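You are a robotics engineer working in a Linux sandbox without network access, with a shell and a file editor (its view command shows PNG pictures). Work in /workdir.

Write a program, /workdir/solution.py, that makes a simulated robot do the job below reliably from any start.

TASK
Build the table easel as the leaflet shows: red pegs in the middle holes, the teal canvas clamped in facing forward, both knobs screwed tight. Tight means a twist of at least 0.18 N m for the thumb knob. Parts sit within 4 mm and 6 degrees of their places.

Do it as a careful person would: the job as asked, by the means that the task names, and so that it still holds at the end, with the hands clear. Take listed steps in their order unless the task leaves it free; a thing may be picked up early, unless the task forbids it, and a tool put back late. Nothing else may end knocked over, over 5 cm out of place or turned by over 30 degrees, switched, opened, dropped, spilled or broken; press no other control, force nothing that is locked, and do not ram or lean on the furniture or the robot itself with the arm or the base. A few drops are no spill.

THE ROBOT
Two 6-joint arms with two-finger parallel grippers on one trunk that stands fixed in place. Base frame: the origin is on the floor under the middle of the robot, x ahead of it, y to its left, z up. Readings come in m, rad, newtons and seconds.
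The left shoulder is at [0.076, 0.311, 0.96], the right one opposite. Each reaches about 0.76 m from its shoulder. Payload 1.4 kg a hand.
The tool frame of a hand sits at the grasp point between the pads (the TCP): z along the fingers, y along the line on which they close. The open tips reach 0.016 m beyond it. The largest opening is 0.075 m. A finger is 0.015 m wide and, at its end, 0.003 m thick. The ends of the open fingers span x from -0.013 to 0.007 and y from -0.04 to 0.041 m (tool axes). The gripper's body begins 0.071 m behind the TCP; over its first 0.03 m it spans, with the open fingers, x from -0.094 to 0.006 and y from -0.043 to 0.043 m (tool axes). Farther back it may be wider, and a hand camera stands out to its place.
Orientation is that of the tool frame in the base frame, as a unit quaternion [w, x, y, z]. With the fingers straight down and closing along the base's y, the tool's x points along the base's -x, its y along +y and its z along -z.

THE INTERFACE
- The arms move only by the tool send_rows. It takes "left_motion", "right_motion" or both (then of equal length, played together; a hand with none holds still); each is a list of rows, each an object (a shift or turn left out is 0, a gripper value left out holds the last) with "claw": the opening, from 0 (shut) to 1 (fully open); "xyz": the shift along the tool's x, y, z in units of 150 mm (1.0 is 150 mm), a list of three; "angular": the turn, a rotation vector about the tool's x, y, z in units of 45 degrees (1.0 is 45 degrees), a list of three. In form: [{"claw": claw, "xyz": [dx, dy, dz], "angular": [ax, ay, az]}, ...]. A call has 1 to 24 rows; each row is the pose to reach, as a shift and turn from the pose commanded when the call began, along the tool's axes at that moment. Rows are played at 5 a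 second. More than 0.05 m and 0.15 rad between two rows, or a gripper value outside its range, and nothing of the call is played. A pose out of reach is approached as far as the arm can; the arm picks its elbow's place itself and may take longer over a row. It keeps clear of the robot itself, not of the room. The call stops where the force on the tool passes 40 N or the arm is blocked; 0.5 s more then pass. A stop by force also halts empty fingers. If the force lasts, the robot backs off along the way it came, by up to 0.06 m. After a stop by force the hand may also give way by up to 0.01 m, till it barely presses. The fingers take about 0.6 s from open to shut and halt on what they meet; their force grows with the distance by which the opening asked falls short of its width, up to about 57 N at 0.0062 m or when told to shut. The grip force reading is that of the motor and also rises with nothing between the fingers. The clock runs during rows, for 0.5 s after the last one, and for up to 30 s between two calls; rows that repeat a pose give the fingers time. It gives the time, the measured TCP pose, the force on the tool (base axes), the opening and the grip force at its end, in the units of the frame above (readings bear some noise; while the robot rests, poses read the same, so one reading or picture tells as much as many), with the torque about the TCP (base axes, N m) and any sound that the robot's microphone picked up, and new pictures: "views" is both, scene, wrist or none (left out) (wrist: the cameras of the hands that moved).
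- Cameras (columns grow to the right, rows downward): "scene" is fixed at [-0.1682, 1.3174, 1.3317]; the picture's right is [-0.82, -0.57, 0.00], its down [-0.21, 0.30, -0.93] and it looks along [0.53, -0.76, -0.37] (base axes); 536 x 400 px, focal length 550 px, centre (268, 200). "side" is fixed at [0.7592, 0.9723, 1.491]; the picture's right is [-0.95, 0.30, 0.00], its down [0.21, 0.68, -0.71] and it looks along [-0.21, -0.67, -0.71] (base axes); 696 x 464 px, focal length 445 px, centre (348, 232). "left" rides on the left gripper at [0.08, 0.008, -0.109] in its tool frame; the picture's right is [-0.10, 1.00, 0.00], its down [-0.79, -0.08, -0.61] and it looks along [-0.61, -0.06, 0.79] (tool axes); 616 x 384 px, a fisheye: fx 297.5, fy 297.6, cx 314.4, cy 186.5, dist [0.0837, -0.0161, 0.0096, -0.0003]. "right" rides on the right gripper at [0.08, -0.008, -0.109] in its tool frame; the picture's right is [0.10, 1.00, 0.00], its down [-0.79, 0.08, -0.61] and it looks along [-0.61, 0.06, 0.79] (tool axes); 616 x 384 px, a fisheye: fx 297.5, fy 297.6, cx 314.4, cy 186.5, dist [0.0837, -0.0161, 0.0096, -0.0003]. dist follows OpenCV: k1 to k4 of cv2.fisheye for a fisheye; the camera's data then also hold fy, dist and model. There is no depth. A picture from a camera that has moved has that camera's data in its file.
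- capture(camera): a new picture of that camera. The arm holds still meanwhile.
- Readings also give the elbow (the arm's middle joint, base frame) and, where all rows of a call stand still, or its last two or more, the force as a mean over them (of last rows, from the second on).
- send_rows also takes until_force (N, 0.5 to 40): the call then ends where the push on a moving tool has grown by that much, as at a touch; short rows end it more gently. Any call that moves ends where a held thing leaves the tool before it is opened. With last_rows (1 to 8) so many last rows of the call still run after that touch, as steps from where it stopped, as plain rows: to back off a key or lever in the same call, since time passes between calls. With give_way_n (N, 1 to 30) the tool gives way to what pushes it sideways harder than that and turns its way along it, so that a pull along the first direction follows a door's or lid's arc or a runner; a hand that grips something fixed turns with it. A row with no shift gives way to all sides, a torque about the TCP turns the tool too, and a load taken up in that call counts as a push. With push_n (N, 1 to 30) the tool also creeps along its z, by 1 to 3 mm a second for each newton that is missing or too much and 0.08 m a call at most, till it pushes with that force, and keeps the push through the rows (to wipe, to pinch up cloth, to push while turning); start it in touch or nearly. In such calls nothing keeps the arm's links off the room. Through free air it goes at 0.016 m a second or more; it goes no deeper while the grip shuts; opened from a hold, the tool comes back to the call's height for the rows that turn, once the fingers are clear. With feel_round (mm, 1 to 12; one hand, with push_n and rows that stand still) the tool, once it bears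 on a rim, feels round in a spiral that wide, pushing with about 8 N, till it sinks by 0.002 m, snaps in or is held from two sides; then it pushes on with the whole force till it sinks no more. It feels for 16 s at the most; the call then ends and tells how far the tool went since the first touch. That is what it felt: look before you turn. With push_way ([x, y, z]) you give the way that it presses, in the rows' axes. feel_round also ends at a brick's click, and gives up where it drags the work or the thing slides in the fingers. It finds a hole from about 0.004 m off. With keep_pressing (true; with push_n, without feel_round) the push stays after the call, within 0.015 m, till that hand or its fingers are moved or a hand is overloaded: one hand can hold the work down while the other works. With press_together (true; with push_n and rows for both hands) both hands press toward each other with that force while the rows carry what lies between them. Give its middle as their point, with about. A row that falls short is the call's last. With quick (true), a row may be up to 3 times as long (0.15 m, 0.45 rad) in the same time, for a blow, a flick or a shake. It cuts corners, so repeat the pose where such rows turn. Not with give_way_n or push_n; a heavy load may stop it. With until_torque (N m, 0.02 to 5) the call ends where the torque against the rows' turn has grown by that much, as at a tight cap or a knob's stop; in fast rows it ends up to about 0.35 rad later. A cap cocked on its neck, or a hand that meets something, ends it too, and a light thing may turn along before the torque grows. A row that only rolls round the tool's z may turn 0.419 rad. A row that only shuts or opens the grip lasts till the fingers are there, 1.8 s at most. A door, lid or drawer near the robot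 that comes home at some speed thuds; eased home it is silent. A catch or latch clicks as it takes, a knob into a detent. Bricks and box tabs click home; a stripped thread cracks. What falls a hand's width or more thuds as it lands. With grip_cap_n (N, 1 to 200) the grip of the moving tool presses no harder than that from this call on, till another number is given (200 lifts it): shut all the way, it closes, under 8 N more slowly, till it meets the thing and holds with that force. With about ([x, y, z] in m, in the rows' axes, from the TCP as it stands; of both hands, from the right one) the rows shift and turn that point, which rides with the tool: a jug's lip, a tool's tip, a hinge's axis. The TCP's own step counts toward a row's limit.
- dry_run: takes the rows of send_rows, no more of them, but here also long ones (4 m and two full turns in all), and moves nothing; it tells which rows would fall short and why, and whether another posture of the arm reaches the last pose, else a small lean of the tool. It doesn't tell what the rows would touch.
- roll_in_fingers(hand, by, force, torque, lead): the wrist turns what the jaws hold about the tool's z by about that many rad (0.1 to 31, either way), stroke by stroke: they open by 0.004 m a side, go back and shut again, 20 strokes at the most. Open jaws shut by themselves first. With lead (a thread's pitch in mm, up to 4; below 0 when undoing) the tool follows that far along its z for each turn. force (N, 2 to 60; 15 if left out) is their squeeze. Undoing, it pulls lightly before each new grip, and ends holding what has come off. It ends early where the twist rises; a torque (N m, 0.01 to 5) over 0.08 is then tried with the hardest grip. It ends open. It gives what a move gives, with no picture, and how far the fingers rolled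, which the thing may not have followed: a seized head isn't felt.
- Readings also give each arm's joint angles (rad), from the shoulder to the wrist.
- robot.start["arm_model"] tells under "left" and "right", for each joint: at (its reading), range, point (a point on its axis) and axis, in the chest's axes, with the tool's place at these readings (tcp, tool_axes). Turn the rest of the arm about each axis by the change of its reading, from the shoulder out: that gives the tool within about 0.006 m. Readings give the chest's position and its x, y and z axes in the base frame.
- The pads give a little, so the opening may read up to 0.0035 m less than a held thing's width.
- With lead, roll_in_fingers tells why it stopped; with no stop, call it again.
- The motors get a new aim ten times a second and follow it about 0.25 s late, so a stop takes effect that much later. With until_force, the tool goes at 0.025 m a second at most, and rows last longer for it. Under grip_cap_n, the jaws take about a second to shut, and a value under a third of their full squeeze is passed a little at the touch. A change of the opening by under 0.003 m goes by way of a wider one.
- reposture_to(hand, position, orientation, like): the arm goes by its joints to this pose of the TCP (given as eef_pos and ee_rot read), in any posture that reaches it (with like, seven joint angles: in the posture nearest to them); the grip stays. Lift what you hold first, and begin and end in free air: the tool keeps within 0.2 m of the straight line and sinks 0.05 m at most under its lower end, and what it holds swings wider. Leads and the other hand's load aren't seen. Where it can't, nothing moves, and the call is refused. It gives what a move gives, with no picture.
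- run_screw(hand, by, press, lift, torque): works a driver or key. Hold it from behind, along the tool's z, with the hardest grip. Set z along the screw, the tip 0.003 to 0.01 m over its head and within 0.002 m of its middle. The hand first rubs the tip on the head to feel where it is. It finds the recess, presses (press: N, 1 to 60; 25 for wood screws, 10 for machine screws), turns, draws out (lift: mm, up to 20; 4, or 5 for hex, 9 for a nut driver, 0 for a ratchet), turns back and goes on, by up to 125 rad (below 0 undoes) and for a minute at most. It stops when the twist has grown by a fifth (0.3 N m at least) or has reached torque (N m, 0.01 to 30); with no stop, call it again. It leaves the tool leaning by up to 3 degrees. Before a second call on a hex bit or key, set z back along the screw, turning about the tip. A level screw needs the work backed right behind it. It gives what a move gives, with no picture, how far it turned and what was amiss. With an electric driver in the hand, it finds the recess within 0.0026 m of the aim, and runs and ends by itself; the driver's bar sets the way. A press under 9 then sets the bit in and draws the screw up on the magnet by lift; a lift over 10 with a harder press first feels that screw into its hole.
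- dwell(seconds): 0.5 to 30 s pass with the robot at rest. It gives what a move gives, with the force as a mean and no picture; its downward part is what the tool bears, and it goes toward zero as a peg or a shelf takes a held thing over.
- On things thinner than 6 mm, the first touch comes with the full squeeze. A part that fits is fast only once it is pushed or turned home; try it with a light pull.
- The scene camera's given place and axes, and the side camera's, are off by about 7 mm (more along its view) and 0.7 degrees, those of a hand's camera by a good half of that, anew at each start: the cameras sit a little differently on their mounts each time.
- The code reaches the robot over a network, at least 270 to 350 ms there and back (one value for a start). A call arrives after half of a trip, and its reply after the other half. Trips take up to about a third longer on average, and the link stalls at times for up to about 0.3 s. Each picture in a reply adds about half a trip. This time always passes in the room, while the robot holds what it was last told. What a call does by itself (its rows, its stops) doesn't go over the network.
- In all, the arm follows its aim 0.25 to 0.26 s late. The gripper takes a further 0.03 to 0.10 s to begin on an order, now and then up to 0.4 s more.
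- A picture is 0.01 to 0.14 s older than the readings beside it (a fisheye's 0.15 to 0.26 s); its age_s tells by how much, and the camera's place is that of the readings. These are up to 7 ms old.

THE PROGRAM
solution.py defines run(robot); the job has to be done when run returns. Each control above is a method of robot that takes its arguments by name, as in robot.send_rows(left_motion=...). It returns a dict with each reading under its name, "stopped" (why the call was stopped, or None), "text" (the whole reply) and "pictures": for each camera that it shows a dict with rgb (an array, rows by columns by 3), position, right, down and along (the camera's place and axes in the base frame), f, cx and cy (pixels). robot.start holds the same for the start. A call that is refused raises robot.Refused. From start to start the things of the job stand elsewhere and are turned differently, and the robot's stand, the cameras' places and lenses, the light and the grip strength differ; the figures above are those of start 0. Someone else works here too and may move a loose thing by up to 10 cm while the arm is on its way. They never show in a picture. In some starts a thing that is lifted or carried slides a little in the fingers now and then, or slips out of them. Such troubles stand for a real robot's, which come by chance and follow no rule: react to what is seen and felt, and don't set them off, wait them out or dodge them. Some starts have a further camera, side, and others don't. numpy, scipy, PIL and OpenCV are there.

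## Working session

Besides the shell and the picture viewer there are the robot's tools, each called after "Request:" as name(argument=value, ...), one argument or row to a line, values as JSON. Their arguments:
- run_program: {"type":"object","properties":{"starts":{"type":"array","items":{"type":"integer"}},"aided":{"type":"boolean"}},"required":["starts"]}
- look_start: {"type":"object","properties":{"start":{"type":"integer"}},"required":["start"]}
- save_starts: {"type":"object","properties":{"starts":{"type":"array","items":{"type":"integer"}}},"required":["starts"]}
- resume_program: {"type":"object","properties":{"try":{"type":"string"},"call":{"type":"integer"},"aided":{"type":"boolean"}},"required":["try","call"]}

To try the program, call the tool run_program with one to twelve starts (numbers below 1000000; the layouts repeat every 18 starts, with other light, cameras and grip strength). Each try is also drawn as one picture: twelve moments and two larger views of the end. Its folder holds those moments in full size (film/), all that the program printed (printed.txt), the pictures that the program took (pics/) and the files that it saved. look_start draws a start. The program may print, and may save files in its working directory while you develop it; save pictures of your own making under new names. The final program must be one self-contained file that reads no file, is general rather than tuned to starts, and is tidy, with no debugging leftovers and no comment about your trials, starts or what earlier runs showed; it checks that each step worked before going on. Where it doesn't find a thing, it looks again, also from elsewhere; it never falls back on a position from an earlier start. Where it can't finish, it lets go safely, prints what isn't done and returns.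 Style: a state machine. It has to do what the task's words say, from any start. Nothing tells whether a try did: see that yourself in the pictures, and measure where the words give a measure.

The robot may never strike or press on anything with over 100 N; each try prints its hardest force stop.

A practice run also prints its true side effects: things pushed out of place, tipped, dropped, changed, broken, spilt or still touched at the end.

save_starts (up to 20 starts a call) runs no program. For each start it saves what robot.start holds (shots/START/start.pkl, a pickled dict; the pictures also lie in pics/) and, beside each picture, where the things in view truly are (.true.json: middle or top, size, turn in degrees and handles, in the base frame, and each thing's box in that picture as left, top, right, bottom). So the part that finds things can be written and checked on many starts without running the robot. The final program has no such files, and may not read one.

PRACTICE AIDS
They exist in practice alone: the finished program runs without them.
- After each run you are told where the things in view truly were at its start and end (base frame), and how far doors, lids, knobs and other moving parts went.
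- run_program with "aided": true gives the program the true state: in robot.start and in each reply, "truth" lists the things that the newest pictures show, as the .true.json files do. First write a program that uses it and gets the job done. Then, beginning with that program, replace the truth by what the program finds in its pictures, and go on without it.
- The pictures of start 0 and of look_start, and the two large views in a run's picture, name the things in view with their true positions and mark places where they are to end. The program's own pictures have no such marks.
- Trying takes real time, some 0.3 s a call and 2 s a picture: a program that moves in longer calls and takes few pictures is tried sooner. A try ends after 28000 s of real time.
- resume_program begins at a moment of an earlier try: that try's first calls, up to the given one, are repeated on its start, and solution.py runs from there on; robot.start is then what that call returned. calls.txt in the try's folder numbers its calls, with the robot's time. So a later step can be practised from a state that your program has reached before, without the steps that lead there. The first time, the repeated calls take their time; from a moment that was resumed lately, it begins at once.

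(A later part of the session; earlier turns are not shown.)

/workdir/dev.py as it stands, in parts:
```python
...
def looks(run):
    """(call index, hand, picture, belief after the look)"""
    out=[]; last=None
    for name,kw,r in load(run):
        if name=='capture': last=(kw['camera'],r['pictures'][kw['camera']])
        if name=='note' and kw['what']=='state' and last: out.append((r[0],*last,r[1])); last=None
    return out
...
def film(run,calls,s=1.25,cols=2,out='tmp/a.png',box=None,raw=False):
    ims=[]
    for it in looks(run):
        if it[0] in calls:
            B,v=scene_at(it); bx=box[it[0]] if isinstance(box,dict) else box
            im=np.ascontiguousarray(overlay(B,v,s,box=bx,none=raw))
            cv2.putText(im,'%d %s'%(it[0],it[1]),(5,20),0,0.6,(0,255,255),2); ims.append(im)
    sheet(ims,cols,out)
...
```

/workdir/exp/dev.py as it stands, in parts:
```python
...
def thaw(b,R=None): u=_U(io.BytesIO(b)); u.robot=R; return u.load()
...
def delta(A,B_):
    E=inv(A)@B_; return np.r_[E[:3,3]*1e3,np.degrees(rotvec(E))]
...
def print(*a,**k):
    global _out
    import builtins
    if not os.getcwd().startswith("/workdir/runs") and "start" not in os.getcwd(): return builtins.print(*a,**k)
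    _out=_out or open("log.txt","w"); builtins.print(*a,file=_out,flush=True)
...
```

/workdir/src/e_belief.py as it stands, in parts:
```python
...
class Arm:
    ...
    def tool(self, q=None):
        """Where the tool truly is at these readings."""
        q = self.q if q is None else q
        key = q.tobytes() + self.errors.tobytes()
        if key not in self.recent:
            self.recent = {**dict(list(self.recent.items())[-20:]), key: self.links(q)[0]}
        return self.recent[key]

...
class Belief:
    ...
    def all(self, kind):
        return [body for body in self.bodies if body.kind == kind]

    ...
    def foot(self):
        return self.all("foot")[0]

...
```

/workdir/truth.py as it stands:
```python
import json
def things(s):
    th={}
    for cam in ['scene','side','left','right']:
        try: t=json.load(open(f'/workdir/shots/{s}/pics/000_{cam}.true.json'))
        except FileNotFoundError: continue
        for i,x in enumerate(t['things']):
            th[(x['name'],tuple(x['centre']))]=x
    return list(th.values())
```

```bash
cd /workdir; cat src/j_hands.py; cat dev.py | head -150
```

```text
from i_stand import *

# ---------------------------------------------------------------- handling parts

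ON_TABLE = vec(0.002, 0.002, 2e-4, 1e-3, 1e-3, 0.02)
IN_HAND = vec(0.0015, 0.0005, 0.0015, 0.012, 0.03, 0.012)
BUMPED = vec(0.001, 0.001, 0, 0, 0, 0.008)
LOST = 2
LIGHT = ("upright", "peg", "ledge", "clamp", "rail", "knob", "cup")


def table_points(belief, region):
    x, y = np.meshgrid(np.linspace(*region[:2], 16), np.linspace(*region[2:], 20))
    points = np.column_stack([x.ravel(), y.ravel(), np.full(x.size, TABLE_Z + 0.015)])
    return points[belief.table.depth(points) < 0] if belief.table else points


class Hands(Driver):
    """Looks at parts, picks them up, sets them down and slides the easel."""

    def __init__(self, robot):
        super().__init__(robot)
        self.planner, self.views = Planner(self.belief), {}

    def look(self, arm, needed=None):
        """Take a picture, or two if nothing fits the first, and learn where the things near the
        camera are. Tells how well the needed body fits."""
        for _ in range(2):
            view = self.views[arm] = self.picture(arm)
            eye = self.belief.camera(view)[:3, 3]
            near = [b for b in self.belief.bodies if b is needed or norm(b.middle - eye) < 0.25 + 2 * b.shape.radius]
            fits = self.belief.observe(view, sorted(near, key=lambda b: (b.kind != "foot", -b.shape.radius)), needed)
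            self.seen(arm, view, fits)  #D
            telling = [fit.quality for fit in fits.values() if fit.lines > 15]
            if len(telling) < 2 or np.median(telling) > NO_FIT:
                break
        return fits.get(needed)

    def lose(self, body, text):
        body.missed = LOST
        raise Trouble(f"the {body.kind} {text}")

    def cover(self, points, count, earlier=()):
        """Take up to so many pictures that between them show these points on the table, above
        all those that the earlier views do not show."""
        views, wanted, random = [], np.ones(len(points)), self.belief.random
        placed = self.belief.placed(self.arms.values())
        for view in earlier:
            wanted *= 1 - 0.7 * shown(self.arms[view.hand], view.q, points, placed)
        enough = 0.12 * wanted.sum()
        for _ in range(count if len(points) else 0):
            options = []
            for arm in self.arms.values():
                room = self.room(arm)
                room.other = None
                for target in random.choice(points, 4, p=wanted / wanted.sum()):
                    options += [(shown(arm, q, points, placed), arm, q)
                                for q in vantages(arm, target, room, (0.17, 0.42), random)[:8]]
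            for shows, arm, q in sorted(options, key=lambda option: -option[0] @ wanted)[:3]:
                try:
                    self.park(self.other(arm))
                    self.travel(arm, q, opening=None if self.belief.held(arm) else FULL_OPENING, patience=60)
                except Trouble:
                    continue
                self.look(arm)
                views.append(self.views[arm])
                wanted *= 1 - 0.9 * shows
                break
            if len(views) > 1 and wanted.sum() < enough:
                break
        return views

    def watch(self, arm, points, bodies, lines=(), shunned=()):
        """Bring the arm's camera to a good look at two bodies, clear of the poses that the other
        hand is to go through. Tells whether it could."""
        other, room = self.other(arm), self.room(arm, FULL_OPENING)
        held = self.belief.held(other)
        room.obstacles += [(shape, T) for T in lines for shape in (jaws(40), PALM, CAMERA)]
        room.obstacles += [(held.shape, T @ held.local) for T in lines if held]
        postures = best_vantages(self.belief, arm, other, points, bodies, room)
        for q in [q for q in postures if all(joint_way(q, old) > 0.12 for old in shunned)][:6]:
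            try:
                self.travel(arm, q, opening=None if self.belief.held(arm) else FULL_OPENING, patience=40)
                return True
            except Trouble:
                pass
        return False

    def views_of(self, arm, bodies, point, count=2):
        """Look at two bodies, near this point, from up to so many sides."""
        views = []
        for _ in range(count):
            if self.watch(arm, [point], bodies, shunned=[view.q for view in views]):
                self.look(arm, bodies[1])
                views.append(self.views[arm])
        return views

    def park(self, arm):
        """Take the arm out to its side; if the other arm is in the way, that one goes first."""
        if joint_way(arm.q, parked(arm)) < 0.03:
            return
        try:
            self.travel(arm, parked(arm), patience=120)
        except Trouble:
            self.travel(self.other(arm), parked(self.other(arm)))
            self.travel(arm, parked(arm))

    def go(self, arm, T, **options):
        """Travel to a pose of the tool; the other arm makes way if it has to."""
        q = arm.solve(T)[0]
        alone = self.room(arm, FULL_OPENING)
        alone.obstacles = []
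        way = np.linspace(arm.q, q, 12)
        near_other = alone.gaps(way, True)
        alone.other = None
        if (near_other < alone.gaps(way, True)).any():
            self.park(self.other(arm))
        self.travel(arm, q, **options)

    def withdraw(self, arm, up=EZ):
        """Take the hand straight away from the things round it."""
        T, room, best = arm.tool(), self.room(arm), None
        x, z = T[:3, 0], T[:3, 2]
        for way in (up, up - z, -z, x - z, -x - z, x, -x, 0.4 * x - z, -0.4 * x - z):
            for length in (0.03, 0.05):
                goal = moved(T, unit(way) * length)
                Q, spare = arm.solve(np.array([blend(T, goal, s) for s in np.linspace(0, 1, 8)]))
                gaps = room.gaps(Q, True)
                worth = (min(room.gaps(Q[-1])[0], 0.02) + 3 * min(gaps.min() - min(gaps[0], 0.004), 0)
                         + 0.1 * min(spare.min() - 0.03, 0) - 0.05 * length)
                if best is None or worth > best[0]:
                    best = worth, goal
        arm.bias = np.zeros(6)
        self.line(arm, best[1], 0.05)

    def widest_opening(self, arm, q, width):
        """How far the jaws may open round something this wide, in this posture."""
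        options = [opening_for(width, side) for side in (0.013, 0.010, 0.007)]
        gaps = [min(self.room(arm, o).gaps(q, True)[0], 0.008) for o in options]
        return options[np.argmax(np.round(gaps, 3))]

    def has_moved(self, body, view):
        """Whether the view shows a lying body plainly better somewhere else nearby; if so, it is put there."""
        belief, (x, y, _), reach = self.belief, body.middle, 0.11 + body.shape.radius
        with belief.lacking([body]):
            T = find(belief, [view], body.kind, (x - reach, x + reach, y - reach, y + reach))
            if T is None or norm(apply(T, body.shape.middle) - body.middle) < 0.008:
                return False
            there, here = (support(belief, [view], body.kind, at, rest_doubt(body.kind, at)) for at in (T, body.pose))
        print("  moved?", body.kind, there, here, T[:3, 3] * 1e3)  #D
        if there[0] / (there[1] + 3) < max(here[0] / (here[1] + 3) + 0.12, GOOD_FIT):
            return False
        belief.put(body, None, T, rest_doubt(body.kind, T))
        learn_from(belief, [view], body)
        body.missed = 0
        return True

    def confirm(self, arm, body, least):
        """Look whether a body still lies where it did."""
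        block = self.belief.block_under(body) if body.kind == "canvas" else None
        fit = self.look(arm, block or body)
        if fit.lines > 10 and fit.quality < 0.75 and body.parent is None and body.kind in LIGHT:
            if self.has_moved(body, self.views[arm]):
                raise Trouble(f"the {body.kind} has been moved")
        if fit.lines > (30 if block else 10) and fit.quality < least:
            self.lose(block or body, "is not where it was")
        return fit.quality

    def grip(self, body, hold):
        """Take hold of a body where it is."""
        arm, way, belief = hold.arm, hold.way, self.belief
        if body.parent is None:
            belief.loosen(body, ON_TABLE * vec(1, 1, 0, 0, 0, 1))
        opening = self.widest_opening(arm, arm.solve(body.pose @ hold.T)[0], hold.opening(0))
        self.go(arm, moved(body.pose @ hold.T, LIFT * way), opening=opening)
        quality = self.confirm(arm, body, NO_FIT)
        self.hover(arm, moved(body.pose @ hold.T, 0.018 * way))
        self.confirm(arm, body, FAIR_FIT if quality < FAIR_FIT else 0.0)
        self.close_on(body, hold.arm, hold.T, hold.grasp.width, hold.skew)
        slid = (inv(body.pose @ hold.T) @ arm.tool())[:3, 3] * vec(1, 0, 1)
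        belief.put(body, arm, arm.tool() @ inv(hold.grasp.T @ shift(*slid)), np.zeros(6))
        belief.loosen(body, IN_HAND, arm.tool())
        belief.loosen(body, (0, 0, 0, 0, 0, hold.skew / 3), shift(*arm.tool()[:3, 3]))

    def close_on(self, body, arm, tool, width, skew=0.0):
        """Glide to this pose on the body and shut the jaws; they have to meet it at this width."""
        for _ in range(3):
            self.glide(arm, body.pose @ tool, 0.004)
            miss = apart(arm.tool(), body.pose @ tool)[0]
            if miss < 0.002:
                break
        print("  grip miss", delta(body.pose @ tool, arm.tool()))  #D
        if miss > 0.006:
            raise Trouble(f"the fingers stop {miss * 1000:.0f} mm from their place on the {body.kind}")
        before = arm.opening
        self.jaws_to(arm, 0.0)
        shut = arm.opening
        print("  opening %.1f" % (shut * 1e3))  #D
        if not -0.004 < shut - width < 0.002 + 0.015 * abs(skew):
            self.jaws_to(arm, before)
            self.lose(body, f"should hold the jaws {width * 1000:.0f} mm apart, but they shut to {shut * 1000:.0f} mm")

    def pick(self, body, hold):
        """Grip a body and lift it. The canvas takes its block along as it turns into the jaws."""
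        block = self.belief.block_under(body) if body.kind == "canvas" else None
        offset = block and inv(body.pose) @ block.pose
        self.grip(body, hold)
        if block:
            self.belief.put(block, None, laid_flat(block, body.pose @ offset), ON_TABLE * vec(2, 2, 1, 1, 1, 3))
        before = body.local  #D
        start = hold.arm.tool()
        self.line(hold.arm, moved(start, LIFT * EZ))
        fit = self.look(hold.arm, body)
        print("  in hand change", delta(before, body.local))  #D
        if fit.lines > 25 and fit.quality < NO_FIT + 0.1:
            self.glide(hold.arm, start, 0.004)
            self.let_go(body, None, body.last_rest, ON_TABLE)
            self.withdraw(hold.arm)
            self.lose(body, "does not sit in the fingers as it should")

    def as_held(self, body):
        """The hold in which the body now truly sits."""
        return Hold(body.parent, Grasp(inv(body.local), body.parent.opening + 0.001, 0.0), np.eye(4), 1.0)

    def let_go(self, body, parent, T, doubt):
        arm = body.parent
        self.relax(arm)
        self.belief.put(body, parent, T, doubt)
        self.jaws_to(arm, self.widest_opening(arm, arm.q, arm.opening))
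        arm.bias = np.zeros(6)

    def set_down(self, body, spot):
        arm, grasp = body.parent, self.as_held(body).grasp
        tools = [moved(spot, rise * EZ) @ hold.T for rise in (0, 0.003, 0.006)
                 for hold in self.planner.picks(body, moved(spot, rise * EZ), choices=[grasp], arms=[arm])
                 if abs((spot @ hold.T)[2, 1]) < 0.2]
        if not tools:
            raise Trouble(f"the {body.kind} cannot be set down as it is held")
        self.go(arm, moved(tools[0], 0.03 * EZ), speed=0.15)
        self.look(arm, body)
        self.hover(arm, moved(tools[0], 0.008 * EZ))
        self.glide(arm, moved(tools[0], -0.002 * EZ))
        self.let_go(body, None, laid_flat(body, body.pose), ON_TABLE)
        self.withdraw(arm)
        fit = self.look(arm, body)
        if fit.lines > 10 and fit.quality < NO_FIT:
            body.missed = LOST

    def drag(self, foot, hold, T):
        """Move the held foot toward T, and pull the harder next time the more it lags. Tells the lag."""
        arm = hold.arm
        self.follow(arm, self.straight(arm, arm.tool(arm.aim), T @ hold.T, 4), 0.06)
        arm.bias = arm.bias + 0.7 * np.clip(arm.aim - arm.q, -0.04, 0.04)
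        print("  slid", delta(T, foot.pose), arm.bias * 1e3)  #D
        return apart(T, foot.pose)[0]

    def slide(self, foot, hold, path):
        """Take hold of the easel's foot and slide it along the table through these poses."""
        arm = hold.arm
        self.park(self.other(arm))
        self.grip(foot, hold)
        try:
            for T in path[1:] + path[-1:]:
                if not any(self.drag(foot, hold, T) < 0.013 for _ in range(3)):
                    break
        finally:
            self.let_go(foot, None, laid_flat(foot, foot.pose), ON_TABLE * vec(2, 2, 1, 1, 1, 2))
        self.withdraw(arm)
        self.look(arm, foot)
        print("  easel at", delta(path[-1], foot.pose))  #D
# offline helpers that work with the real modules
import sys; sys.path.insert(0,'/workdir/src')
from lg import *
import glob,os
import re
for _f in sorted(glob.glob('/workdir/src/*.py')): exec(compile(re.sub(r'^from [a-z]_\w+ import \*','',open(_f).read(),flags=re.M),_f,'exec'))
from truth import things
import time
import time as _time
KIND={'easel foot':'foot','easel upright':'upright','stop peg':'peg','palette cup':'cup','easel ledge':'ledge','teal canvas':'canvas','canvas clamp':'clamp','head rail':'rail','thumb knob':'knob','peg block':'peg block','canvas block':'canvas block','easel leaflet':'leaflet'}
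def true_pose(x):
    c=x['centre'];y=rad(x['yaw']);k=KIND[x['name']]
    if k=='upright': return flat(c[0],c[1],0.747,y)@turn(EX,-np.pi/2)@shift(0,0,-0.1335)
    if k=='peg': return flat(*c,y)@turn(EX,PEGSIGN*rad(x['tilt']))@shift(0,0,0.002)
    return flat(c[0],c[1],x['foot_top_z'][0],y)
PEGSIGN=-1
def pic(p): return {**p,'rgb':img(p)[:,:,::-1]} if 'png' in p else p
def overlay(B,view,s=2,bodies=None,box=None,gamma=0.75,fingers=False,none=False):
    im=cv2.resize((255*(view.image[:,:,::-1]/255).clip(0,1)**gamma).astype(np.uint8),None,fx=s,fy=s,interpolation=cv2.INTER_CUBIC)
    C=B.camera(view); eye=C[:3,3]
    items=[(b.shape,b.pose,B.scenery(view,b)) for b in (bodies or B.bodies)]
    if none: items=[]
    if fingers: items+=[(sh,T,[]) for sh,T in B.arms[view.hand].gripper()]
    for sh,T,oth in items:
        k,P,_,_=sh.edges_seen_from(apply(inv(T),eye)); P=P[~sh.hides(apply(inv(T),eye),sh.points[k],-0.0003)]; P=apply(T,P); P=P[~hidden(eye,P,oth,0)]
        Pc=apply(inv(C),P); Pc=Pc[Pc[:,2]>0.01]
        for u in (view.project(Pc)+.5)*s-.5:
            if 0<=u[0]<im.shape[1]-1 and 0<=u[1]<im.shape[0]-1: cv2.circle(im,(int(round(u[0])),int(round(u[1]))),1 if s>2.5 else 0,(255,255,0),-1)
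    if box: im=im[int(box[1]*s):int(box[3]*s),int(box[0]*s):int(box[2]*s)]
    return im
def start_belief(r):
    B=Belief({h:inv(meas(r,h))@camera_pose(r['pictures'][h]) for h in HANDS})
    for h in HANDS: B.arms[h].q=inverse(h,meas(r,h))[0]
    return B
def view_of(B,h,p):
    a=B.arms[h]; a.__dict__.setdefault('table_colours',[]); return View(B.arms,h,pic(p))
exec(open('/workdir/exp/dev.py').read())
import functools
@functools.lru_cache(3)
def looks(run):
    """(call index, hand, picture, belief after the look)"""
    out=[]; last=None
    for name,kw,r in load(run):
        if name=='capture': last=(kw['camera'],r['pictures'][kw['camera']])
        if name=='note' and kw['what']=='state' and last: out.append((r[0],*last,r[1])); last=None
    return out
def scene_at(item):
    n,h,p,st=item; B=thaw(st); return B,view_of(B,h,p)
def film(run,calls,s=1.25,cols=2,out='tmp/a.png',box=None,raw=False):
    ims=[]
    for it in looks(run):
        if it[0] in calls:
            B,v=scene_at(it); bx=box[it[0]] if isinstance(box,dict) else box
            im=np.ascontiguousarray(overlay(B,v,s,box=bx,none=raw))
            cv2.putText(im,'%d %s'%(it[0],it[1]),(5,20),0,0.6,(0,255,255),2); ims.append(im)
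    sheet(ims,cols,out)
def closeups(runs,kind,point,size=0.03,n=6,px=300,out='tmp/a.png',cols=6,cond=None,lines=True,gamma=0.75):
    """the nearest unhidden views of a point of a part, as virtual pinhole crops"""
    C_=[]
    for run in runs:
        for it in looks(run):
            B=thaw(it[3]); a=B.arms[it[1]]; v=a.lens; C=a.tool()@a.camera_in_tool()
            for b in B.all(kind):
                P=apply(b.pose,point); c=apply(inv(C),P)
                if c[2]<0.02 or not v.inside(v.project(c),25) or hidden(C[:3,3],P[None],[(o.shape,o.pose) for o in B.bodies if o is not b],0.003)[0]: continue
                d=unit(apply(inv(b.pose),C[:3,3])-point)
                if cond and not cond(b,d): continue
                C_.append((norm(c),d,run,it,B.bodies.index(b)))
    C_.sort(key=lambda x:x[0]); ch=[]
    for c in C_:
        if all(norm(c[1]-o[1])>0.2 for o in ch): ch.append(c)
    ims=[]
    for dist,d,run,it,k in ch[:n]:
        B,v=scene_at(it); b=B.bodies[k]; C=B.camera(v); eye=C[:3,3]; P=apply(b.pose,point)
        F=frame(eye,P-eye,-b.pose[:3,2] if abs(d[2])<0.9 else b.pose[:3,1]); u=(np.arange(px)-px/2+.5)/px*size
        G=np.dstack([*np.meshgrid(u,u),np.full((px,px),dist)])
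        im=sample(np.array(pic(it[2])['rgb'],np.float32),v.project(apply(inv(C)@F,G)),cv2.INTER_LANCZOS4); im=np.ascontiguousarray((255*(im[:,:,::-1]/255).clip(0,1)**gamma).astype(np.uint8))
        if lines:
            kk,Q,_,_=b.shape.edges_seen_from(apply(inv(b.pose),eye)); Q=Q[~b.shape.hides(apply(inv(b.pose),eye),b.shape.points[kk],-0.0003)]; Q=apply(inv(F)@b.pose,Q)
            for x,y in Q[:,:2]/Q[:,2:]*dist/size*px+px/2: cv2.circle(im,(int(x),int(y)),1,(255,255,0),-1)
        cv2.putText(im,'%s %d d%.0f'%(run[5:],it[0],dist*1e3),(3,12),0,0.4,(0,255,255)); ims.append(im)
    sheet(ims,cols,out)
Arm.recent={}
def jobs(run): return [r for name,kw,r in load(run) if name=='note' and kw['what']=='job']
def job_at(run,call,state=None):
    it=[j for j in jobs(run) if j[0]==call and state in (None,j[1])][-1]; return thaw(it[2])
def job_from(B):
    J=Job.__new__(Job); J.hands=Hands.__new__(Hands); J.belief=J.hands.belief=B; J.planner=J.hands.planner=Planner(B); J.arms=J.hands.arms=B.arms
    J.steps=leaflet_steps(); J.places=sum(J.steps,[]); J.place=J.places[0]; J.count=collections.Counter(); J.shunned=[]; J.keep_out=[]; J.obstacle=None; return J
```

```bash
cd /workdir; grep -n "" runs/026_start170/log.txt | sed -n '/take peg/,$p' | cut -c1-260 | tail -n +28 | head -70
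```

```text
181: adv -3.0 [   0.4   -1.3   -0.4   -0.3    0.4    0.5]
182: adv -3.0 [   0.2   -1.5   -0.4   -0.4    0.3    0.6]
183: adv -3.0 [   0.5   -1.9   -0.4   -0.5    0.5    0.7]
184:  look l 131 foo 0.89/138 lea 0.97/63 upr 0.92/154 upr 0.69/54 cla 0.34/21
185:  look r 132 foo 0.92/53 lea 0.80/31 upr 0.92/80 upr 0.78/94 peg 0.75/5
186:seen [   0.1   -0.9   -0.0   -0.9    0.7    0.8] [([0.659, 0.172, 0.747], -33.0, 90), ([0.426, 0.379, 0.827], -99.0, 78)]
187:  look l 136 foo 0.94/103 lea 0.93/70 upr 0.92/154 upr 0.94/61 peg 0.88/10
188:  look r 137 foo 0.93/53 lea 0.73/42 upr 0.93/79 upr 0.75/95 peg 0.80/13
189:released [  -0.4   -1.0   -0.3    0.1   -0.2    0.8] [([0.659, 0.172, 0.747], -33.0, 90), ([0.426, 0.379, 0.827], -102.0, 82)] [([0.419, 0.328, 0.769], -111.0, 0)]
190:== CHOOSE peg 2 call 137 t 304 cpu 35
191:== CHECK peg 2 call 137 t 304 cpu 35
192:  misplacement peg [  -0.0   -0.9   -1.1] 0.3
193:  misplacement peg [  -0.0   -0.9   -1.1] 0.3
194:== CHOOSE peg 2 call 137 t 304 cpu 35
195:== SWEEP peg 3 call 137 t 304 cpu 35
196:  far []
197:== CHOOSE peg 3 call 137 t 304 cpu 35
198:== FETCH peg 3 call 137 t 304 cpu 35
199:  fetch peg 0.93 False
200:  take peg 0.86 left 26 skew 0 [ 415.6 -151.9  747.0]
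201:  look l 141 can 0.93/88 peg 0.86/7 peg 0.80/35
202:  look l 143 can 0.94/109 peg 0.84/7 peg 0.87/35
203:  grip miss [   1.3    0.5   -0.6    0.0    0.2   -0.2]
204:  opening 34.9
205:  look l 149 can 0.91/109 peg 0.92/20 peg 0.96/26
206:  in hand change [  -1.2   -1.3    0.2   -0.3   -0.2   -0.0]
207:  look l 151 peg 0.99/76 cup 0.98/24 peg 0.93/26
208:  look l 157 peg 1.00/80 cup 0.85/30 peg 0.80/35
209:== CHOOSE peg 3 call 157 t 356 cpu 39
210:== FETCH peg 3 call 157 t 356 cpu 39
211:  fetch peg 0.93 False
212:  take peg 1.07 left 2 skew 0 
213:  look l 159 can 0.88/44 can 0.79/63 cla 0.81/44 rai 0.97/74 peg 0.83/61 cup 0.81/27 peg 0.95/21
214:  look l 161 can 0.89/41 can 0.78/64 cla 0.80/39 rai 0.93/56 peg 0.76/51 cup 0.71/26 peg 0.96/17
215:  grip miss [   1.3    0.1    0.9    0.2    0.0   -0.1]
216:  opening 12.5
217:  look l 165 can 0.81/44 can 0.79/65 cla 0.80/45 rai 0.96/69 peg 0.86/61 cup 0.85/26 peg 0.73/4
218:  in hand change [   0.0   -0.1   -0.3   -0.3   -0.0    0.0]
219:== FIT peg 3 call 165 t 373 cpu 40
220:  look l 168 foo 0.85/142 lea 0.80/59 upr 0.96/11 upr 0.90/73 cla 0.55/110 peg 0.94/12 peg 0.56/4
221:  look r 171 foo 0.78/98 lea 0.38/75 upr 0.94/91 can 0.92/33 can 0.91/26 cla 0.95/75 peg 0.94/20
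222:  look l 173 foo 0.76/165 lea 0.75/88 upr 0.86/24 upr 0.93/88 cla 0.40/93 peg 0.95/11 peg 0.69/5
223:  look r 174 foo 0.74/98 lea 0.40/74 upr 0.93/92 can 0.93/33 can 0.89/27 cla 0.95/84 peg 0.83/18
224:lined [   0.9    0.8    6.3   -0.4   -0.5   -0.1] bias [   1.8    3.1   -1.2   -2.9   -0.0    0.0]
225: in [  -1.3    2.6   15.2    0.5   -0.1   -0.3]
226: adv 11.2 [  -1.5    3.1    9.0    0.8   -0.1   -0.3]
227:  look l 177 foo 0.73/152 lea 0.71/82 upr 0.91/38 upr 0.95/91 can 0.38/8 cla 0.41/100 peg 0.97/12 peg 0.71/5
228:  look r 178 foo 0.74/98 lea 0.38/72 upr 0.81/91 upr 0.70/32 can 0.94/33 can 0.89/27 cla 0.97/82 peg 0.77/7
229:seen [ -18.1    4.7    3.3    0.5  -13.6   -3.1] [([0.396, 0.302, 0.833], -124.0, 80), ([0.426, 0.379, 0.827], -101.0, 82)]
230:  entered peg 0 [  -4.0    4.0]
231: adv -1.7 [  -5.6    7.4   -4.0    1.0   -0.1   -0.5]
232:  look l 180 foo 0.84/145 lea 0.80/47 upr 0.86/39 upr 0.96/83 can 0.92/32 can 0.61/31 cla 0.33/101 peg 0.97/12 peg 0.95/5 kno 0.52/37
233:  look r 181 foo 0.71/100 lea 0.40/73 upr 0.73/105 upr 0.51/21 can 0.95/33 can 0.90/26 cla 0.96/82 peg 0.74/7
234:seen [ -14.2    6.2    4.4    0.4   -3.6   -1.1] [([0.399, 0.288, 0.834], -110.0, 80), ([0.426, 0.371, 0.827], -102.0, 82)]
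235: adv -0.6 [  -7.1   10.0   -5.0    1.7    0.1   -0.6]
236:  look l 183 foo 0.84/119 lea 0.80/49 upr 0.78/43 upr 0.97/86 can 0.80/32 can 0.68/43 cla 0.29/106 rai 0.79/38 peg 0.94/12 peg 0.73/5 kno 0.61/29
237:  look r 184 foo 0.70/103 lea 0.39/75 upr 0.81/101 upr 0.54/29 can 0.94/33 can 0.90/26 cla 0.95/82 peg 0.76/6
238:seen [ -13.5    9.3    1.5    2.0   -2.7   -1.2] [([0.407, 0.28, 0.837], -106.0, 82), ([0.427, 0.365, 0.827], -99.0, 82)]
239:  look l 188 foo 0.91/84 lea 0.81/62 upr 0.92/99 upr 0.96/100 can 0.66/34 cla 0.33/86 peg 0.98/12 peg 0.05/16
240:  look r 189 foo 0.71/102 lea 0.42/81 upr 0.85/96 upr 0.63/57 can 0.94/33 can 0.90/26 cla 0.94/81 peg 0.06/19
241:released [  -0.0   -0.0    1.5    0.0   -0.0   -1.2] [([0.445, 0.339, 0.747], -175.0, 90), ([0.427, 0.365, 0.827], -99.0, 82)] [([0.427, 0.313, 0.769], -104.0, 0)]
242:== CHOOSE peg 3 call 189 t 423 cpu 44
243:== SEARCH peg 3 call 189 t 423 cpu 44
244:  look l 191 foo 0.89/111 lea 0.84/53 upr 0.93/59 upr 0.92/95 peg 0.99/12 peg 0.08/16
245:  look l 193 foo 0.86/74 lea 0.65/48 upr 0.80/69 upr 0.85/139 peg 0.82/14 peg 0.10/14
246:  look l 197 foo 0.91/115 lea 0.67/47 upr 0.48/53 can 0.92/21 can 0.63/10 cla 0.89/100 rai 0.95/64 cup 0.90/21 kno 0.92/31 kno 0.66/31
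247:  look l 199 foo 0.93/123 lea 0.79/63 upr 0.73/16 upr 0.99/32 can 0.82/13 can 0.95/17 cla 0.94/36
248:  look l 201 foo 0.94/81 lea 0.73/98 upr 0.64/98
249:   on easel peg 0 0.09 42
250:   on easel peg 5 0.07 50
```

```bash
cd /workdir; export OMP_NUM_THREADS=1 OPENBLAS_NUM_THREADS=1; cat > tmp/v1.py <<'E'
from dev import *
film('runs/026_start170',[168,171,173,174,177,178],s=1.3,cols=2)
E
PYTHONPATH=$PYTHONPATH:/workdir python3 tmp/v1.py
```

```text
(no output)
```

View /workdir/tmp/a.png

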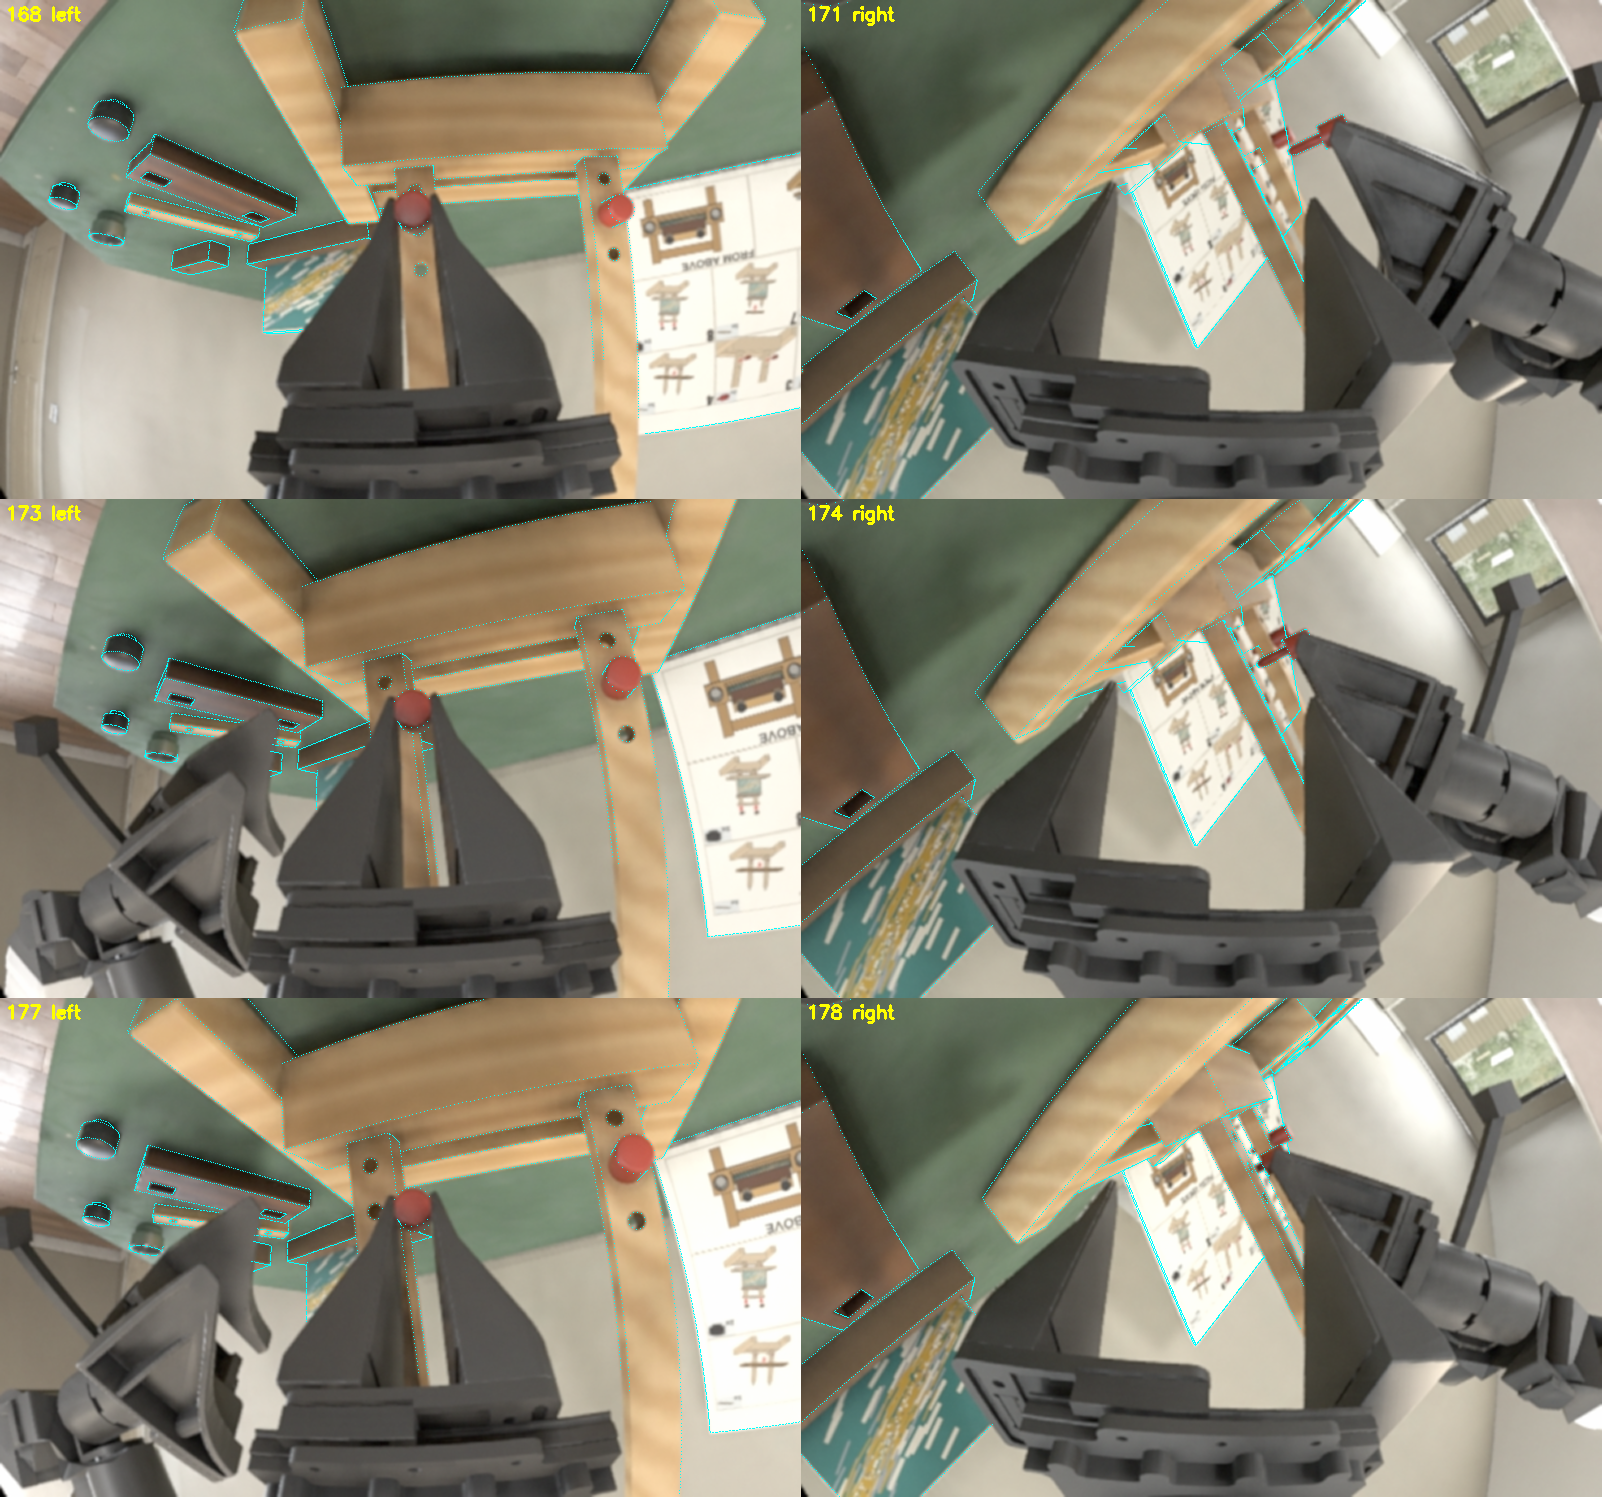

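```bash
cd /workdir; export OMP_NUM_THREADS=1 OPENBLAS_NUM_THREADS=1; cat > tmp/v2.py <<'E'
from dev import *
L=[it for it in looks('runs/026_start170') if 160<it[0]<182]
B0=None
for it in L:
    B=thaw(it[3]); 
    peg=[b for b in B.all('peg') if b.parent is not B.foot][0]
    if B0 is None or not isinstance(p0.parent,Arm): B0=B; p0=peg
    print(it[0],it[1],'peg',delta(p0.local,peg.local),'foot',delta(B0.foot.pose,B.foot.pose),'upr',[delta(a.local,b.local) for a,b in zip(B0.all('upright'),B.all('upright'))])
    print('    tool',delta(B.foot.pose,B.arms['left'].tool()))
E
PYTHONPATH=$PYTHONPATH:/workdir python3 tmp/v2.py; cat src/e_belief.py
```

```text
161 left peg [   0.0    0.0    0.0    0.0    0.0    0.0] foot [   0.0    0.0    0.0    0.0    0.0    0.0] upr [array([   0.0,    0.0,    0.0,    0.0,    0.0,    0.0]), array([   0.0,    0.0,    0.0,    0.0,    0.0,    0.0])]
    tool [ 457.2  158.9   37.9 -126.3   76.8   52.5]
165 left peg [   0.0    0.0    0.0    0.0    0.0    0.0] foot [   0.0    0.0    0.0    0.0    0.0    0.0] upr [array([   0.0,    0.0,    0.0,    0.0,    0.0,    0.0]), array([   0.0,    0.0,    0.0,    0.0,    0.0,    0.0])]
    tool [ 453.5  156.6   47.4 -126.8   77.7   52.5]
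168 left peg [  -0.1   -0.1    0.2   -0.5    0.0   -0.0] foot [   0.2    0.0    0.0   -0.0    0.0   -0.0] upr [array([   0.0,    0.0,    0.0,    0.0,    0.0,   -0.0]), array([  -0.0,   -0.0,   -0.0,   -0.0,    0.0,    0.0])]
    tool [  49.3  -68.3  109.2 -108.6  108.0   32.3]
171 right peg [  -0.1    0.4    2.1   -0.5   -0.0    0.0] foot [ -10.1   18.4    0.0   -0.0   -0.0  -14.2] upr [array([  -0.0,    0.0,   -0.0,   -0.5,    0.4,   -0.2]), array([  -0.0,   -0.0,   -0.0,   -0.0,   -0.0,   -0.0])]
    tool [  78.9  -70.3  108.2 -122.9   95.0   36.6]
173 left peg [  -0.1    0.4    2.2   -0.8    0.0   -0.0] foot [  -0.2    0.9    0.0   -0.0   -0.0   -0.1] upr [array([  -0.0,   -0.0,   -0.0,   -0.6,    0.1,   -0.2]), array([  -0.0,   -0.0,   -0.0,   -0.0,    0.0,    0.0])]
    tool [  27.8  -46.4  105.1  -92.4  119.4   27.8]
174 right peg [  -0.1    0.4    2.5   -0.7    0.1   -0.0] foot [  -9.4   18.2    0.0   -0.0   -0.0  -13.9] upr [array([  -0.0,   -0.0,   -0.0,   -0.5,    0.3,   -0.5]), array([  -0.0,   -0.0,   -0.0,   -0.0,   -0.0,    0.0])]
    tool [  50.6  -53.2  105.1 -107.5  108.6   32.4]
177 left peg [  -0.1    0.1    2.3   -0.8    0.1   -0.0] foot [   0.0    1.2    0.1   -0.0   -0.0   -0.1] upr [array([   0.0,   -0.1,   -0.0,   -0.6,   -0.1,   -0.6]), array([  -0.0,   -0.0,   -0.0,   -0.0,   -0.0,    0.0])]
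    tool [  28.8  -29.4  104.0  -92.3  118.4   29.2]
178 right peg [  -0.2    0.1    2.5   -1.0    0.2   -0.0] foot [  -0.8    0.9    0.1   -0.0   -0.0    0.1] upr [array([  -0.0,   -0.1,   -0.0,   -0.3,   -0.2,   -0.8]), array([  -0.0,   -0.0,   -0.0,   -0.0,   -0.0,    0.0])]
    tool [  28.8  -29.3  104.0  -92.2  118.4   29.1]
180 left peg [  -0.1   -0.0    2.2   -2.0    0.2    0.0] foot [   6.9    7.6    0.1   -0.0   -0.0    3.6] upr [array([   0.0,   -0.1,   -0.1,   -0.3,   -0.3,   -0.6]), array([  -0.1,   -0.1,   -0.0,   -0.0,   -0.0,    0.0])]
    tool [  35.5  -30.7  105.5 -103.0  110.5   33.1]
181 right peg [  -0.1    0.1    2.1   -1.6    0.2    0.0] foot [   5.7    7.1    0.1   -0.0   -0.0    3.8] upr [array([  -0.0,   -0.1,   -0.1,   -0.2,   -0.4,   -0.5]), array([  -0.1,   -0.1,   -0.0,   -0.0,   -0.0,    0.0])]
    tool [  35.5  -30.7  105.6 -103.0  110.5   33.1]
from d_vision import *

# ---------------------------------------------------------------- what is believed about arms and parts

# Standard deviations of an arm's unknowns. Its joints truly stand off their readings by an offset,
# a gain, a sag under gravity and a play that changes with every move; its camera and its fingers
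# sit a little off their places.
ARM_DOUBT = np.concatenate([
    vec(15, 30, 35, 45, 25, 30), vec(8, 10, 14, 10, 5, 4), vec(0, 2, 4, 12, 15, 12),
    vec(3.5, 2.5, 2.5, 3, 3, 3), vec(3, 3, 5, 12, 12, 12), vec(1, 1, 1, 6, 6, 6)]) * 1e-3
OFFSET, GAIN, SAG, PLAY, MOUNT, TIP = (slice(6 * k, 6 * k + 6) for k in range(6))
USUAL_JOINTS = vec(0, 0.6, 1.7, 0.5, 0, 0)
PLAY_KEPT = vec(0.75, 1, 1, 1, 0.97, 0.97)
MOST_BODIES = 17

PAINT = {"foot": ("wood",), "upright": ("wood",), "ledge": ("wood",), "rail": ("wood",),
         "clamp": ("maroon",), "peg": ("red",), "knob": ("black",), "cup": ("steel", "black"),
         "canvas": ("teal", "linen"), "peg block": ("brown",), "canvas block": ("brown",),
         "leaflet": ("white",)}


def nudge(v):
    return pose(rotation(v[3:]), v[:3])


def lever(T, pivot):
    """Turns a small motion in the frame T into one of the pivot, along the base's axes."""
    R = T[:3, :3]
    return np.block([[R, np.cross(R.T, pivot - T[:3, 3]).T], [np.zeros((3, 3)), R]])


def fit_floor(camera, shape, T):
    """The covariance of the error that all of a shape's edges in one picture share."""
    ray = apply(T, shape.middle) - camera[:3, 3]
    across = 1e-4 + 8e-4 * norm(ray) + 3e-3 * norm(ray) ** 2
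    floor = np.diag(np.repeat([across, 1e-3 + across / shape.radius / 2], 3) ** 2)
    floor[:3, :3] += np.outer(ray, ray) * (across / shape.radius / 2) ** 2
    return floor


def hand_shapes(opening, T):
    return [(jaws(round(opening * 1000)), T), (PALM, T @ shift(0, 0, 0.004))]


def gravity_torques(hand, q):
    T, places, ways = forward(hand, q, True)
    weights = ((12, places[..., 1:3, :].mean(-2)), (9, places[..., 2:4, :].mean(-2)),
               (5, places[..., 4, :]), (7, T[..., :3, :] @ vec(-0.04, 0, -0.1, 1)))
    torques = np.zeros(np.shape(q))
    for (weight, centre), last in zip(weights, (2, 3, 4, 6)):
        arm = np.cross(centre[..., None, :] - places, -weight * EZ)
        torques[..., :last] += (ways * arm).sum(-1)[..., :last]
    return torques - vec(0, 6, 3, 0, 0, 0)


class Arm:
    """An arm's readings, its last command and its errors as far as they are known."""

    def __init__(self, hand, first, mount):
        self.hand, self.mount = hand, mount
        self.slots = slice(first, first + len(ARM_DOUBT))
        self.errors = np.zeros(len(ARM_DOUBT))
        self.q, self.opening, self.force = np.zeros(6), FULL_OPENING, np.zeros(3)
        self.table_colours = []
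        self.command, self.aim, self.lens = np.eye(4), self.q, None
        self.bias, self.rests, self.recent = np.zeros(6), 0, {}

    def terms(self, q):
        return np.ones(6), q - USUAL_JOINTS, gravity_torques(self.hand, q), np.ones(6)

    def joint_errors(self, q):
        return sum(self.errors[part] * term
                   for part, term in zip((OFFSET, GAIN, SAG, PLAY), self.terms(q)))

    def links(self, q):
        T, places, ways = forward(self.hand, q + self.joint_errors(q), True)
        return T @ nudge(self.errors[TIP]), places, ways

    def tool(self, q=None):
        """Where the tool truly is at these readings."""
        q = self.q if q is None else q
        key = q.tobytes() + self.errors.tobytes()
        if key not in self.recent:
            self.recent = {**dict(list(self.recent.items())[-20:]), key: self.links(q)[0]}
        return self.recent[key]

    def camera_in_tool(self):
        return self.mount @ nudge(self.errors[MOUNT])

    def solve(self, T):
        """The readings at which the tool is truly at T, and the room that the joints have there."""
        true, bend = inverse(self.hand, T @ inv(nudge(self.errors[TIP])))
        q = true - self.joint_errors(true - self.errors[OFFSET])
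        return q, joint_room(q, bend)

    def jacobian(self, pivot, with_mount):
        """How a point of the tool (or of the camera) moves with this arm's errors."""
        T, places, ways = self.links(self.q)
        joints = np.vstack([np.cross(ways, pivot - places).T, ways.T])
        return np.hstack([joints * term for term in self.terms(self.q)]
                         + [lever(T @ self.camera_in_tool(), pivot) * with_mount, lever(T, pivot)])

    def gripper(self):
        return hand_shapes(self.opening, self.tool())


class Body:
    """A thing in the room: on the table (no parent), in a hand (an Arm) or on another body.
    missed counts the pictures in a row that should have shown it and did not."""

    def __init__(self, kind, slots, T):
        self.kind, self.shape, self.slots = kind, SHAPES[kind], slots
        self.parent, self.local, self.missed = None, T, 0
        self.home = self.last_rest = T

    @property
    def pose(self):
        return frame_of(self.parent) @ self.local

    @property
    def middle(self):
        return apply(self.pose, self.shape.middle)

    def looks_from(self, eye):
        """The shape and the colours to go by; from in front, those of the canvas's painted face."""
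        if self.kind == "canvas" and unit(eye - self.middle) @ self.pose[:3, 1] < -0.25:
            return PAINTING, ("teal",)
        return self.shape, PAINT[self.kind]


def frame_of(parent):
    if parent is None:
        return np.eye(4)
    return parent.tool() if isinstance(parent, Arm) else parent.pose


class Belief:
    """A Kalman filter over both arms' errors and the poses of all bodies."""

    def __init__(self, mounts):
        n = len(ARM_DOUBT)
        self.arms = {hand: Arm(hand, k * n, mounts[hand]) for k, hand in enumerate(HANDS)}
        self.bodies, self.table = [], None
        self.spread = np.zeros((2 * n + 6 * MOST_BODIES,) * 2)
        self.random = np.random.default_rng(0)
        for arm in self.arms.values():
            self.reset(arm.slots, np.diag(ARM_DOUBT ** 2))

    def reset(self, slots, spread):
        self.spread[slots, :] = self.spread[:, slots] = 0
        self.spread[slots, slots] = spread

    def all(self, kind):
        return [body for body in self.bodies if body.kind == kind]

    def placed(self, without=()):
        """The bodies as (shape, pose), but for these and what they carry."""
        return [(body.shape, body.pose) for body in self.bodies
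                if body not in without and (body.parent is None or body.parent not in without)]

    def held(self, arm):
        return next((body for body in self.bodies if body.parent is arm), None)

    def add(self, kind, T, doubt):
        self.bodies.append(self.suppose(kind, T, doubt, len(self.bodies)))
        return self.bodies[-1]

    def suppose(self, kind, T, doubt, number=MOST_BODIES - 1):
        """A body at T that is not counted among the known ones."""
        first = 2 * len(ARM_DOUBT) + 6 * number
        body = Body(kind, slice(first, first + 6), T)
        self.put(body, None, T, doubt)
        return body

    @contextlib.contextmanager
    def lacking(self, bodies):
        """For a while, leave these bodies and what they carry out of the known ones."""
        known = self.bodies
        self.bodies = [b for b in known if b not in bodies and b.parent not in bodies]
        try:
            yield
        finally:
            self.bodies = known

    @property
    def foot(self):
        return self.all("foot")[0]

    def block_under(self, body):
        return next((block for block in self.bodies if body in self.riders(block)), None)

    def riders(self, body):
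        """What stands in this block."""
        return [b for b in self.bodies if b.parent is None and body.kind == b.kind + " block"
                and b.pose[2, 2] > 0.9 and body.shape.depth(apply(inv(body.pose), b.pose[:3, 3])) < 0.004]

    def put(self, body, parent, T, doubt):
        """Start anew with the body at T, carried by the parent. See loosen for the doubt."""
        body.parent, body.local = parent, inv(frame_of(parent)) @ T
        body.last_rest = T if parent is None else body.last_rest
        self.reset(body.slots, 0)
        self.loosen(body, doubt)

    def loosen(self, body, doubt, axes=None):
        """Add doubt about a body's pose: three shifts and three turns about a frame's axes
        (the base's axes at the body's middle, unless a frame is given)."""
        axes = shift(*body.middle) if axes is None else axes
        A = np.linalg.solve(lever(body.pose, body.middle), lever(axes, body.middle))
        A[5] *= body.kind not in ROUND
        self.spread[body.slots, body.slots] += A @ np.diag(np.square(doubt)) @ A.T

    def arm_moved(self, arm, q):
        way = np.abs(q - arm.q).max()
        arm.q = q
        if way > 0.002:
            kept = PLAY_KEPT * np.exp(-way / 0.6)
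            play = slice(arm.slots.start + PLAY.start, arm.slots.start + PLAY.stop)
            arm.errors[PLAY] *= kept
            self.spread[play, :] *= kept[:, None]
            self.spread[:, play] *= kept
            self.spread[play, play] += np.diag((1 - kept ** 2) * ARM_DOUBT[PLAY] ** 2)

    def jacobian(self, thing, pivot, with_mount=False):
        """How a point that rides with a body or an arm moves with all the unknowns."""
        J = np.zeros((6, len(self.spread)))
        while isinstance(thing, Body):
            J[:, thing.slots] = lever(thing.pose, pivot)
            thing = thing.parent
        if thing is not None:
            J[:, thing.slots] = thing.jacobian(pivot, with_mount)
        return J

    def doubt_between(self, a, b, point):
        """The covariance of how a stands to b, at this point."""
        J = self.jacobian(a, point) - self.jacobian(b, point)
        return J @ self.spread @ J.T

    def camera(self, view):
        arm = self.arms[view.hand]
        self.arm_moved(arm, view.q)
        return arm.tool() @ arm.camera_in_tool()

    def scenery(self, view, without=None):
        """Everything that may stand in the camera's way in a view, as (shape, pose)."""
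        return [(body.shape, body.pose) for body in self.bodies if body is not without] + view.hands(self)

    def fit(self, view, body):
        camera = self.camera(view)
        J = self.jacobian(body, body.middle) - self.jacobian(self.arms[view.hand], body.middle, True)
        alike = [(other.shape, other.pose) for other in self.bodies
                 if other is not body and set(PAINT[other.kind]) & set(PAINT[body.kind])]
        floor, (shape, colours) = fit_floor(camera, body.shape, body.pose), body.looks_from(camera[:3, 3])
        fit = Fit(view, camera, shape, body.pose, colours, J @ self.spread @ J.T + floor,
                  self.scenery(view, body), alike, self.random)
        fit.jacobian, fit.floor = J, floor
        if "linen" in colours and fit.quality < 0.75:  # bare linen is as pale as the walls
            fit.quality = fit.evidence = fit.lines = 0.0
        return fit

    def learn(self, fit, body=None):
        """Take a fit into the belief, unless it would sink this part of the easel into the others."""
        link = self.spread @ fit.jacobian.T
        spread = fit.jacobian @ link + fit.floor
        change = link @ np.linalg.solve(spread, fit.motion)
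        if body and isinstance(body.parent, Body):
            before, after = (overlap(body.kind, T) for T in (body.local, body.local @ nudge(change[body.slots])))
            if after > max(before, 0.005):
                print("  refused fit", body.kind, "%.1f" % (after * 1e3))  #D
                return
        self.spread -= link @ np.linalg.solve(np.eye(6) + fit.precision @ spread, fit.precision) @ link.T
        self.spread = (self.spread + self.spread.T) / 2
        self.correct(change)

    def learn_seated(self, body, depth):
        """Learn that a body which seemed to be at this depth has gone all the way down."""
        link = self.spread[body.slots.start + 2].copy()
        gain = link / (link[body.slots.start + 2] + 0.0002 ** 2)
        self.spread -= np.outer(gain, link)
        self.correct(-depth * gain)

    def correct(self, change):
        for arm in self.arms.values():
            arm.errors += change[arm.slots]
        for body in self.bodies:
            body.local = body.local @ nudge(change[body.slots])

    def observe(self, view, bodies, needed=None):
        """Fit these bodies to the picture in turn and learn from the good fits; for the needed
        one, a fair fit will do."""
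        fits = {}
        for body in bodies:
            fit = self.fit(view, body)
            if fit.quality < 0.75 and fit.lines > 12:
                before = self.spread.copy()
                self.unsettle(body)
                wider = self.fit(view, body)
                if wider.quality > max(GOOD_FIT, fit.quality + 0.15):
                    fit = wider
                else:
                    self.spread = before
            if fit.good or body is needed and fit.quality > FAIR_FIT:
                self.learn(fit, body)
                body.missed = 0
            elif fit.lines > 15 and fit.quality < NO_FIT and (body is needed or body.parent is None):
                body.missed += 1
            fits[body] = fit
        return fits

    def unsettle(self, body):
        """Allow for the body having been pushed, or having slid in the fingers. An upright
        can only rock in its mortise or go with the foot."""
        if body.parent is None:
            self.loosen(body, (0.006, 0.006, 0, 0, 0, 0.06))
        elif isinstance(body.parent, Arm):
            self.loosen(body, (0.004, 0.0005, 0.004, 0.02, 0.12, 0.02), body.parent.tool())
        elif body.kind == "upright":
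            self.unsettle(body.parent)
            self.loosen(body, (0, 0, 0, 0.012, 0.012, 0.005), body.pose)
        else:
            self.loosen(body, (0.002, 0.002, 0.008, 0.04, 0.03, 0.01), body.pose)

    def seat_camera(self, view):
        """Learn from the open fingers' outlines how the camera sits on the hand. Seen from
        behind, the rounded fingertips look a little short."""
        arm = self.arms[view.hand]
        shape = jaws(round(arm.opening * 1000))
        camera, T = self.camera(view), arm.tool() @ shift(0, 0, -0.0018)
        pivot = apply(T, shape.middle)
        J = self.jacobian(arm, pivot) - self.jacobian(arm, pivot, True)
        floor = fit_floor(camera, shape, T)
        fit = Fit(view, camera, shape, T, ("black", "steel"), J @ self.spread @ J.T + floor,
                  [(PALM, T @ shift(0, 0, 0.012))], [], self.random)
        fit.jacobian, fit.floor = J, floor
        if fit.quality > 0.5:
            self.learn(fit)
        return fit
```

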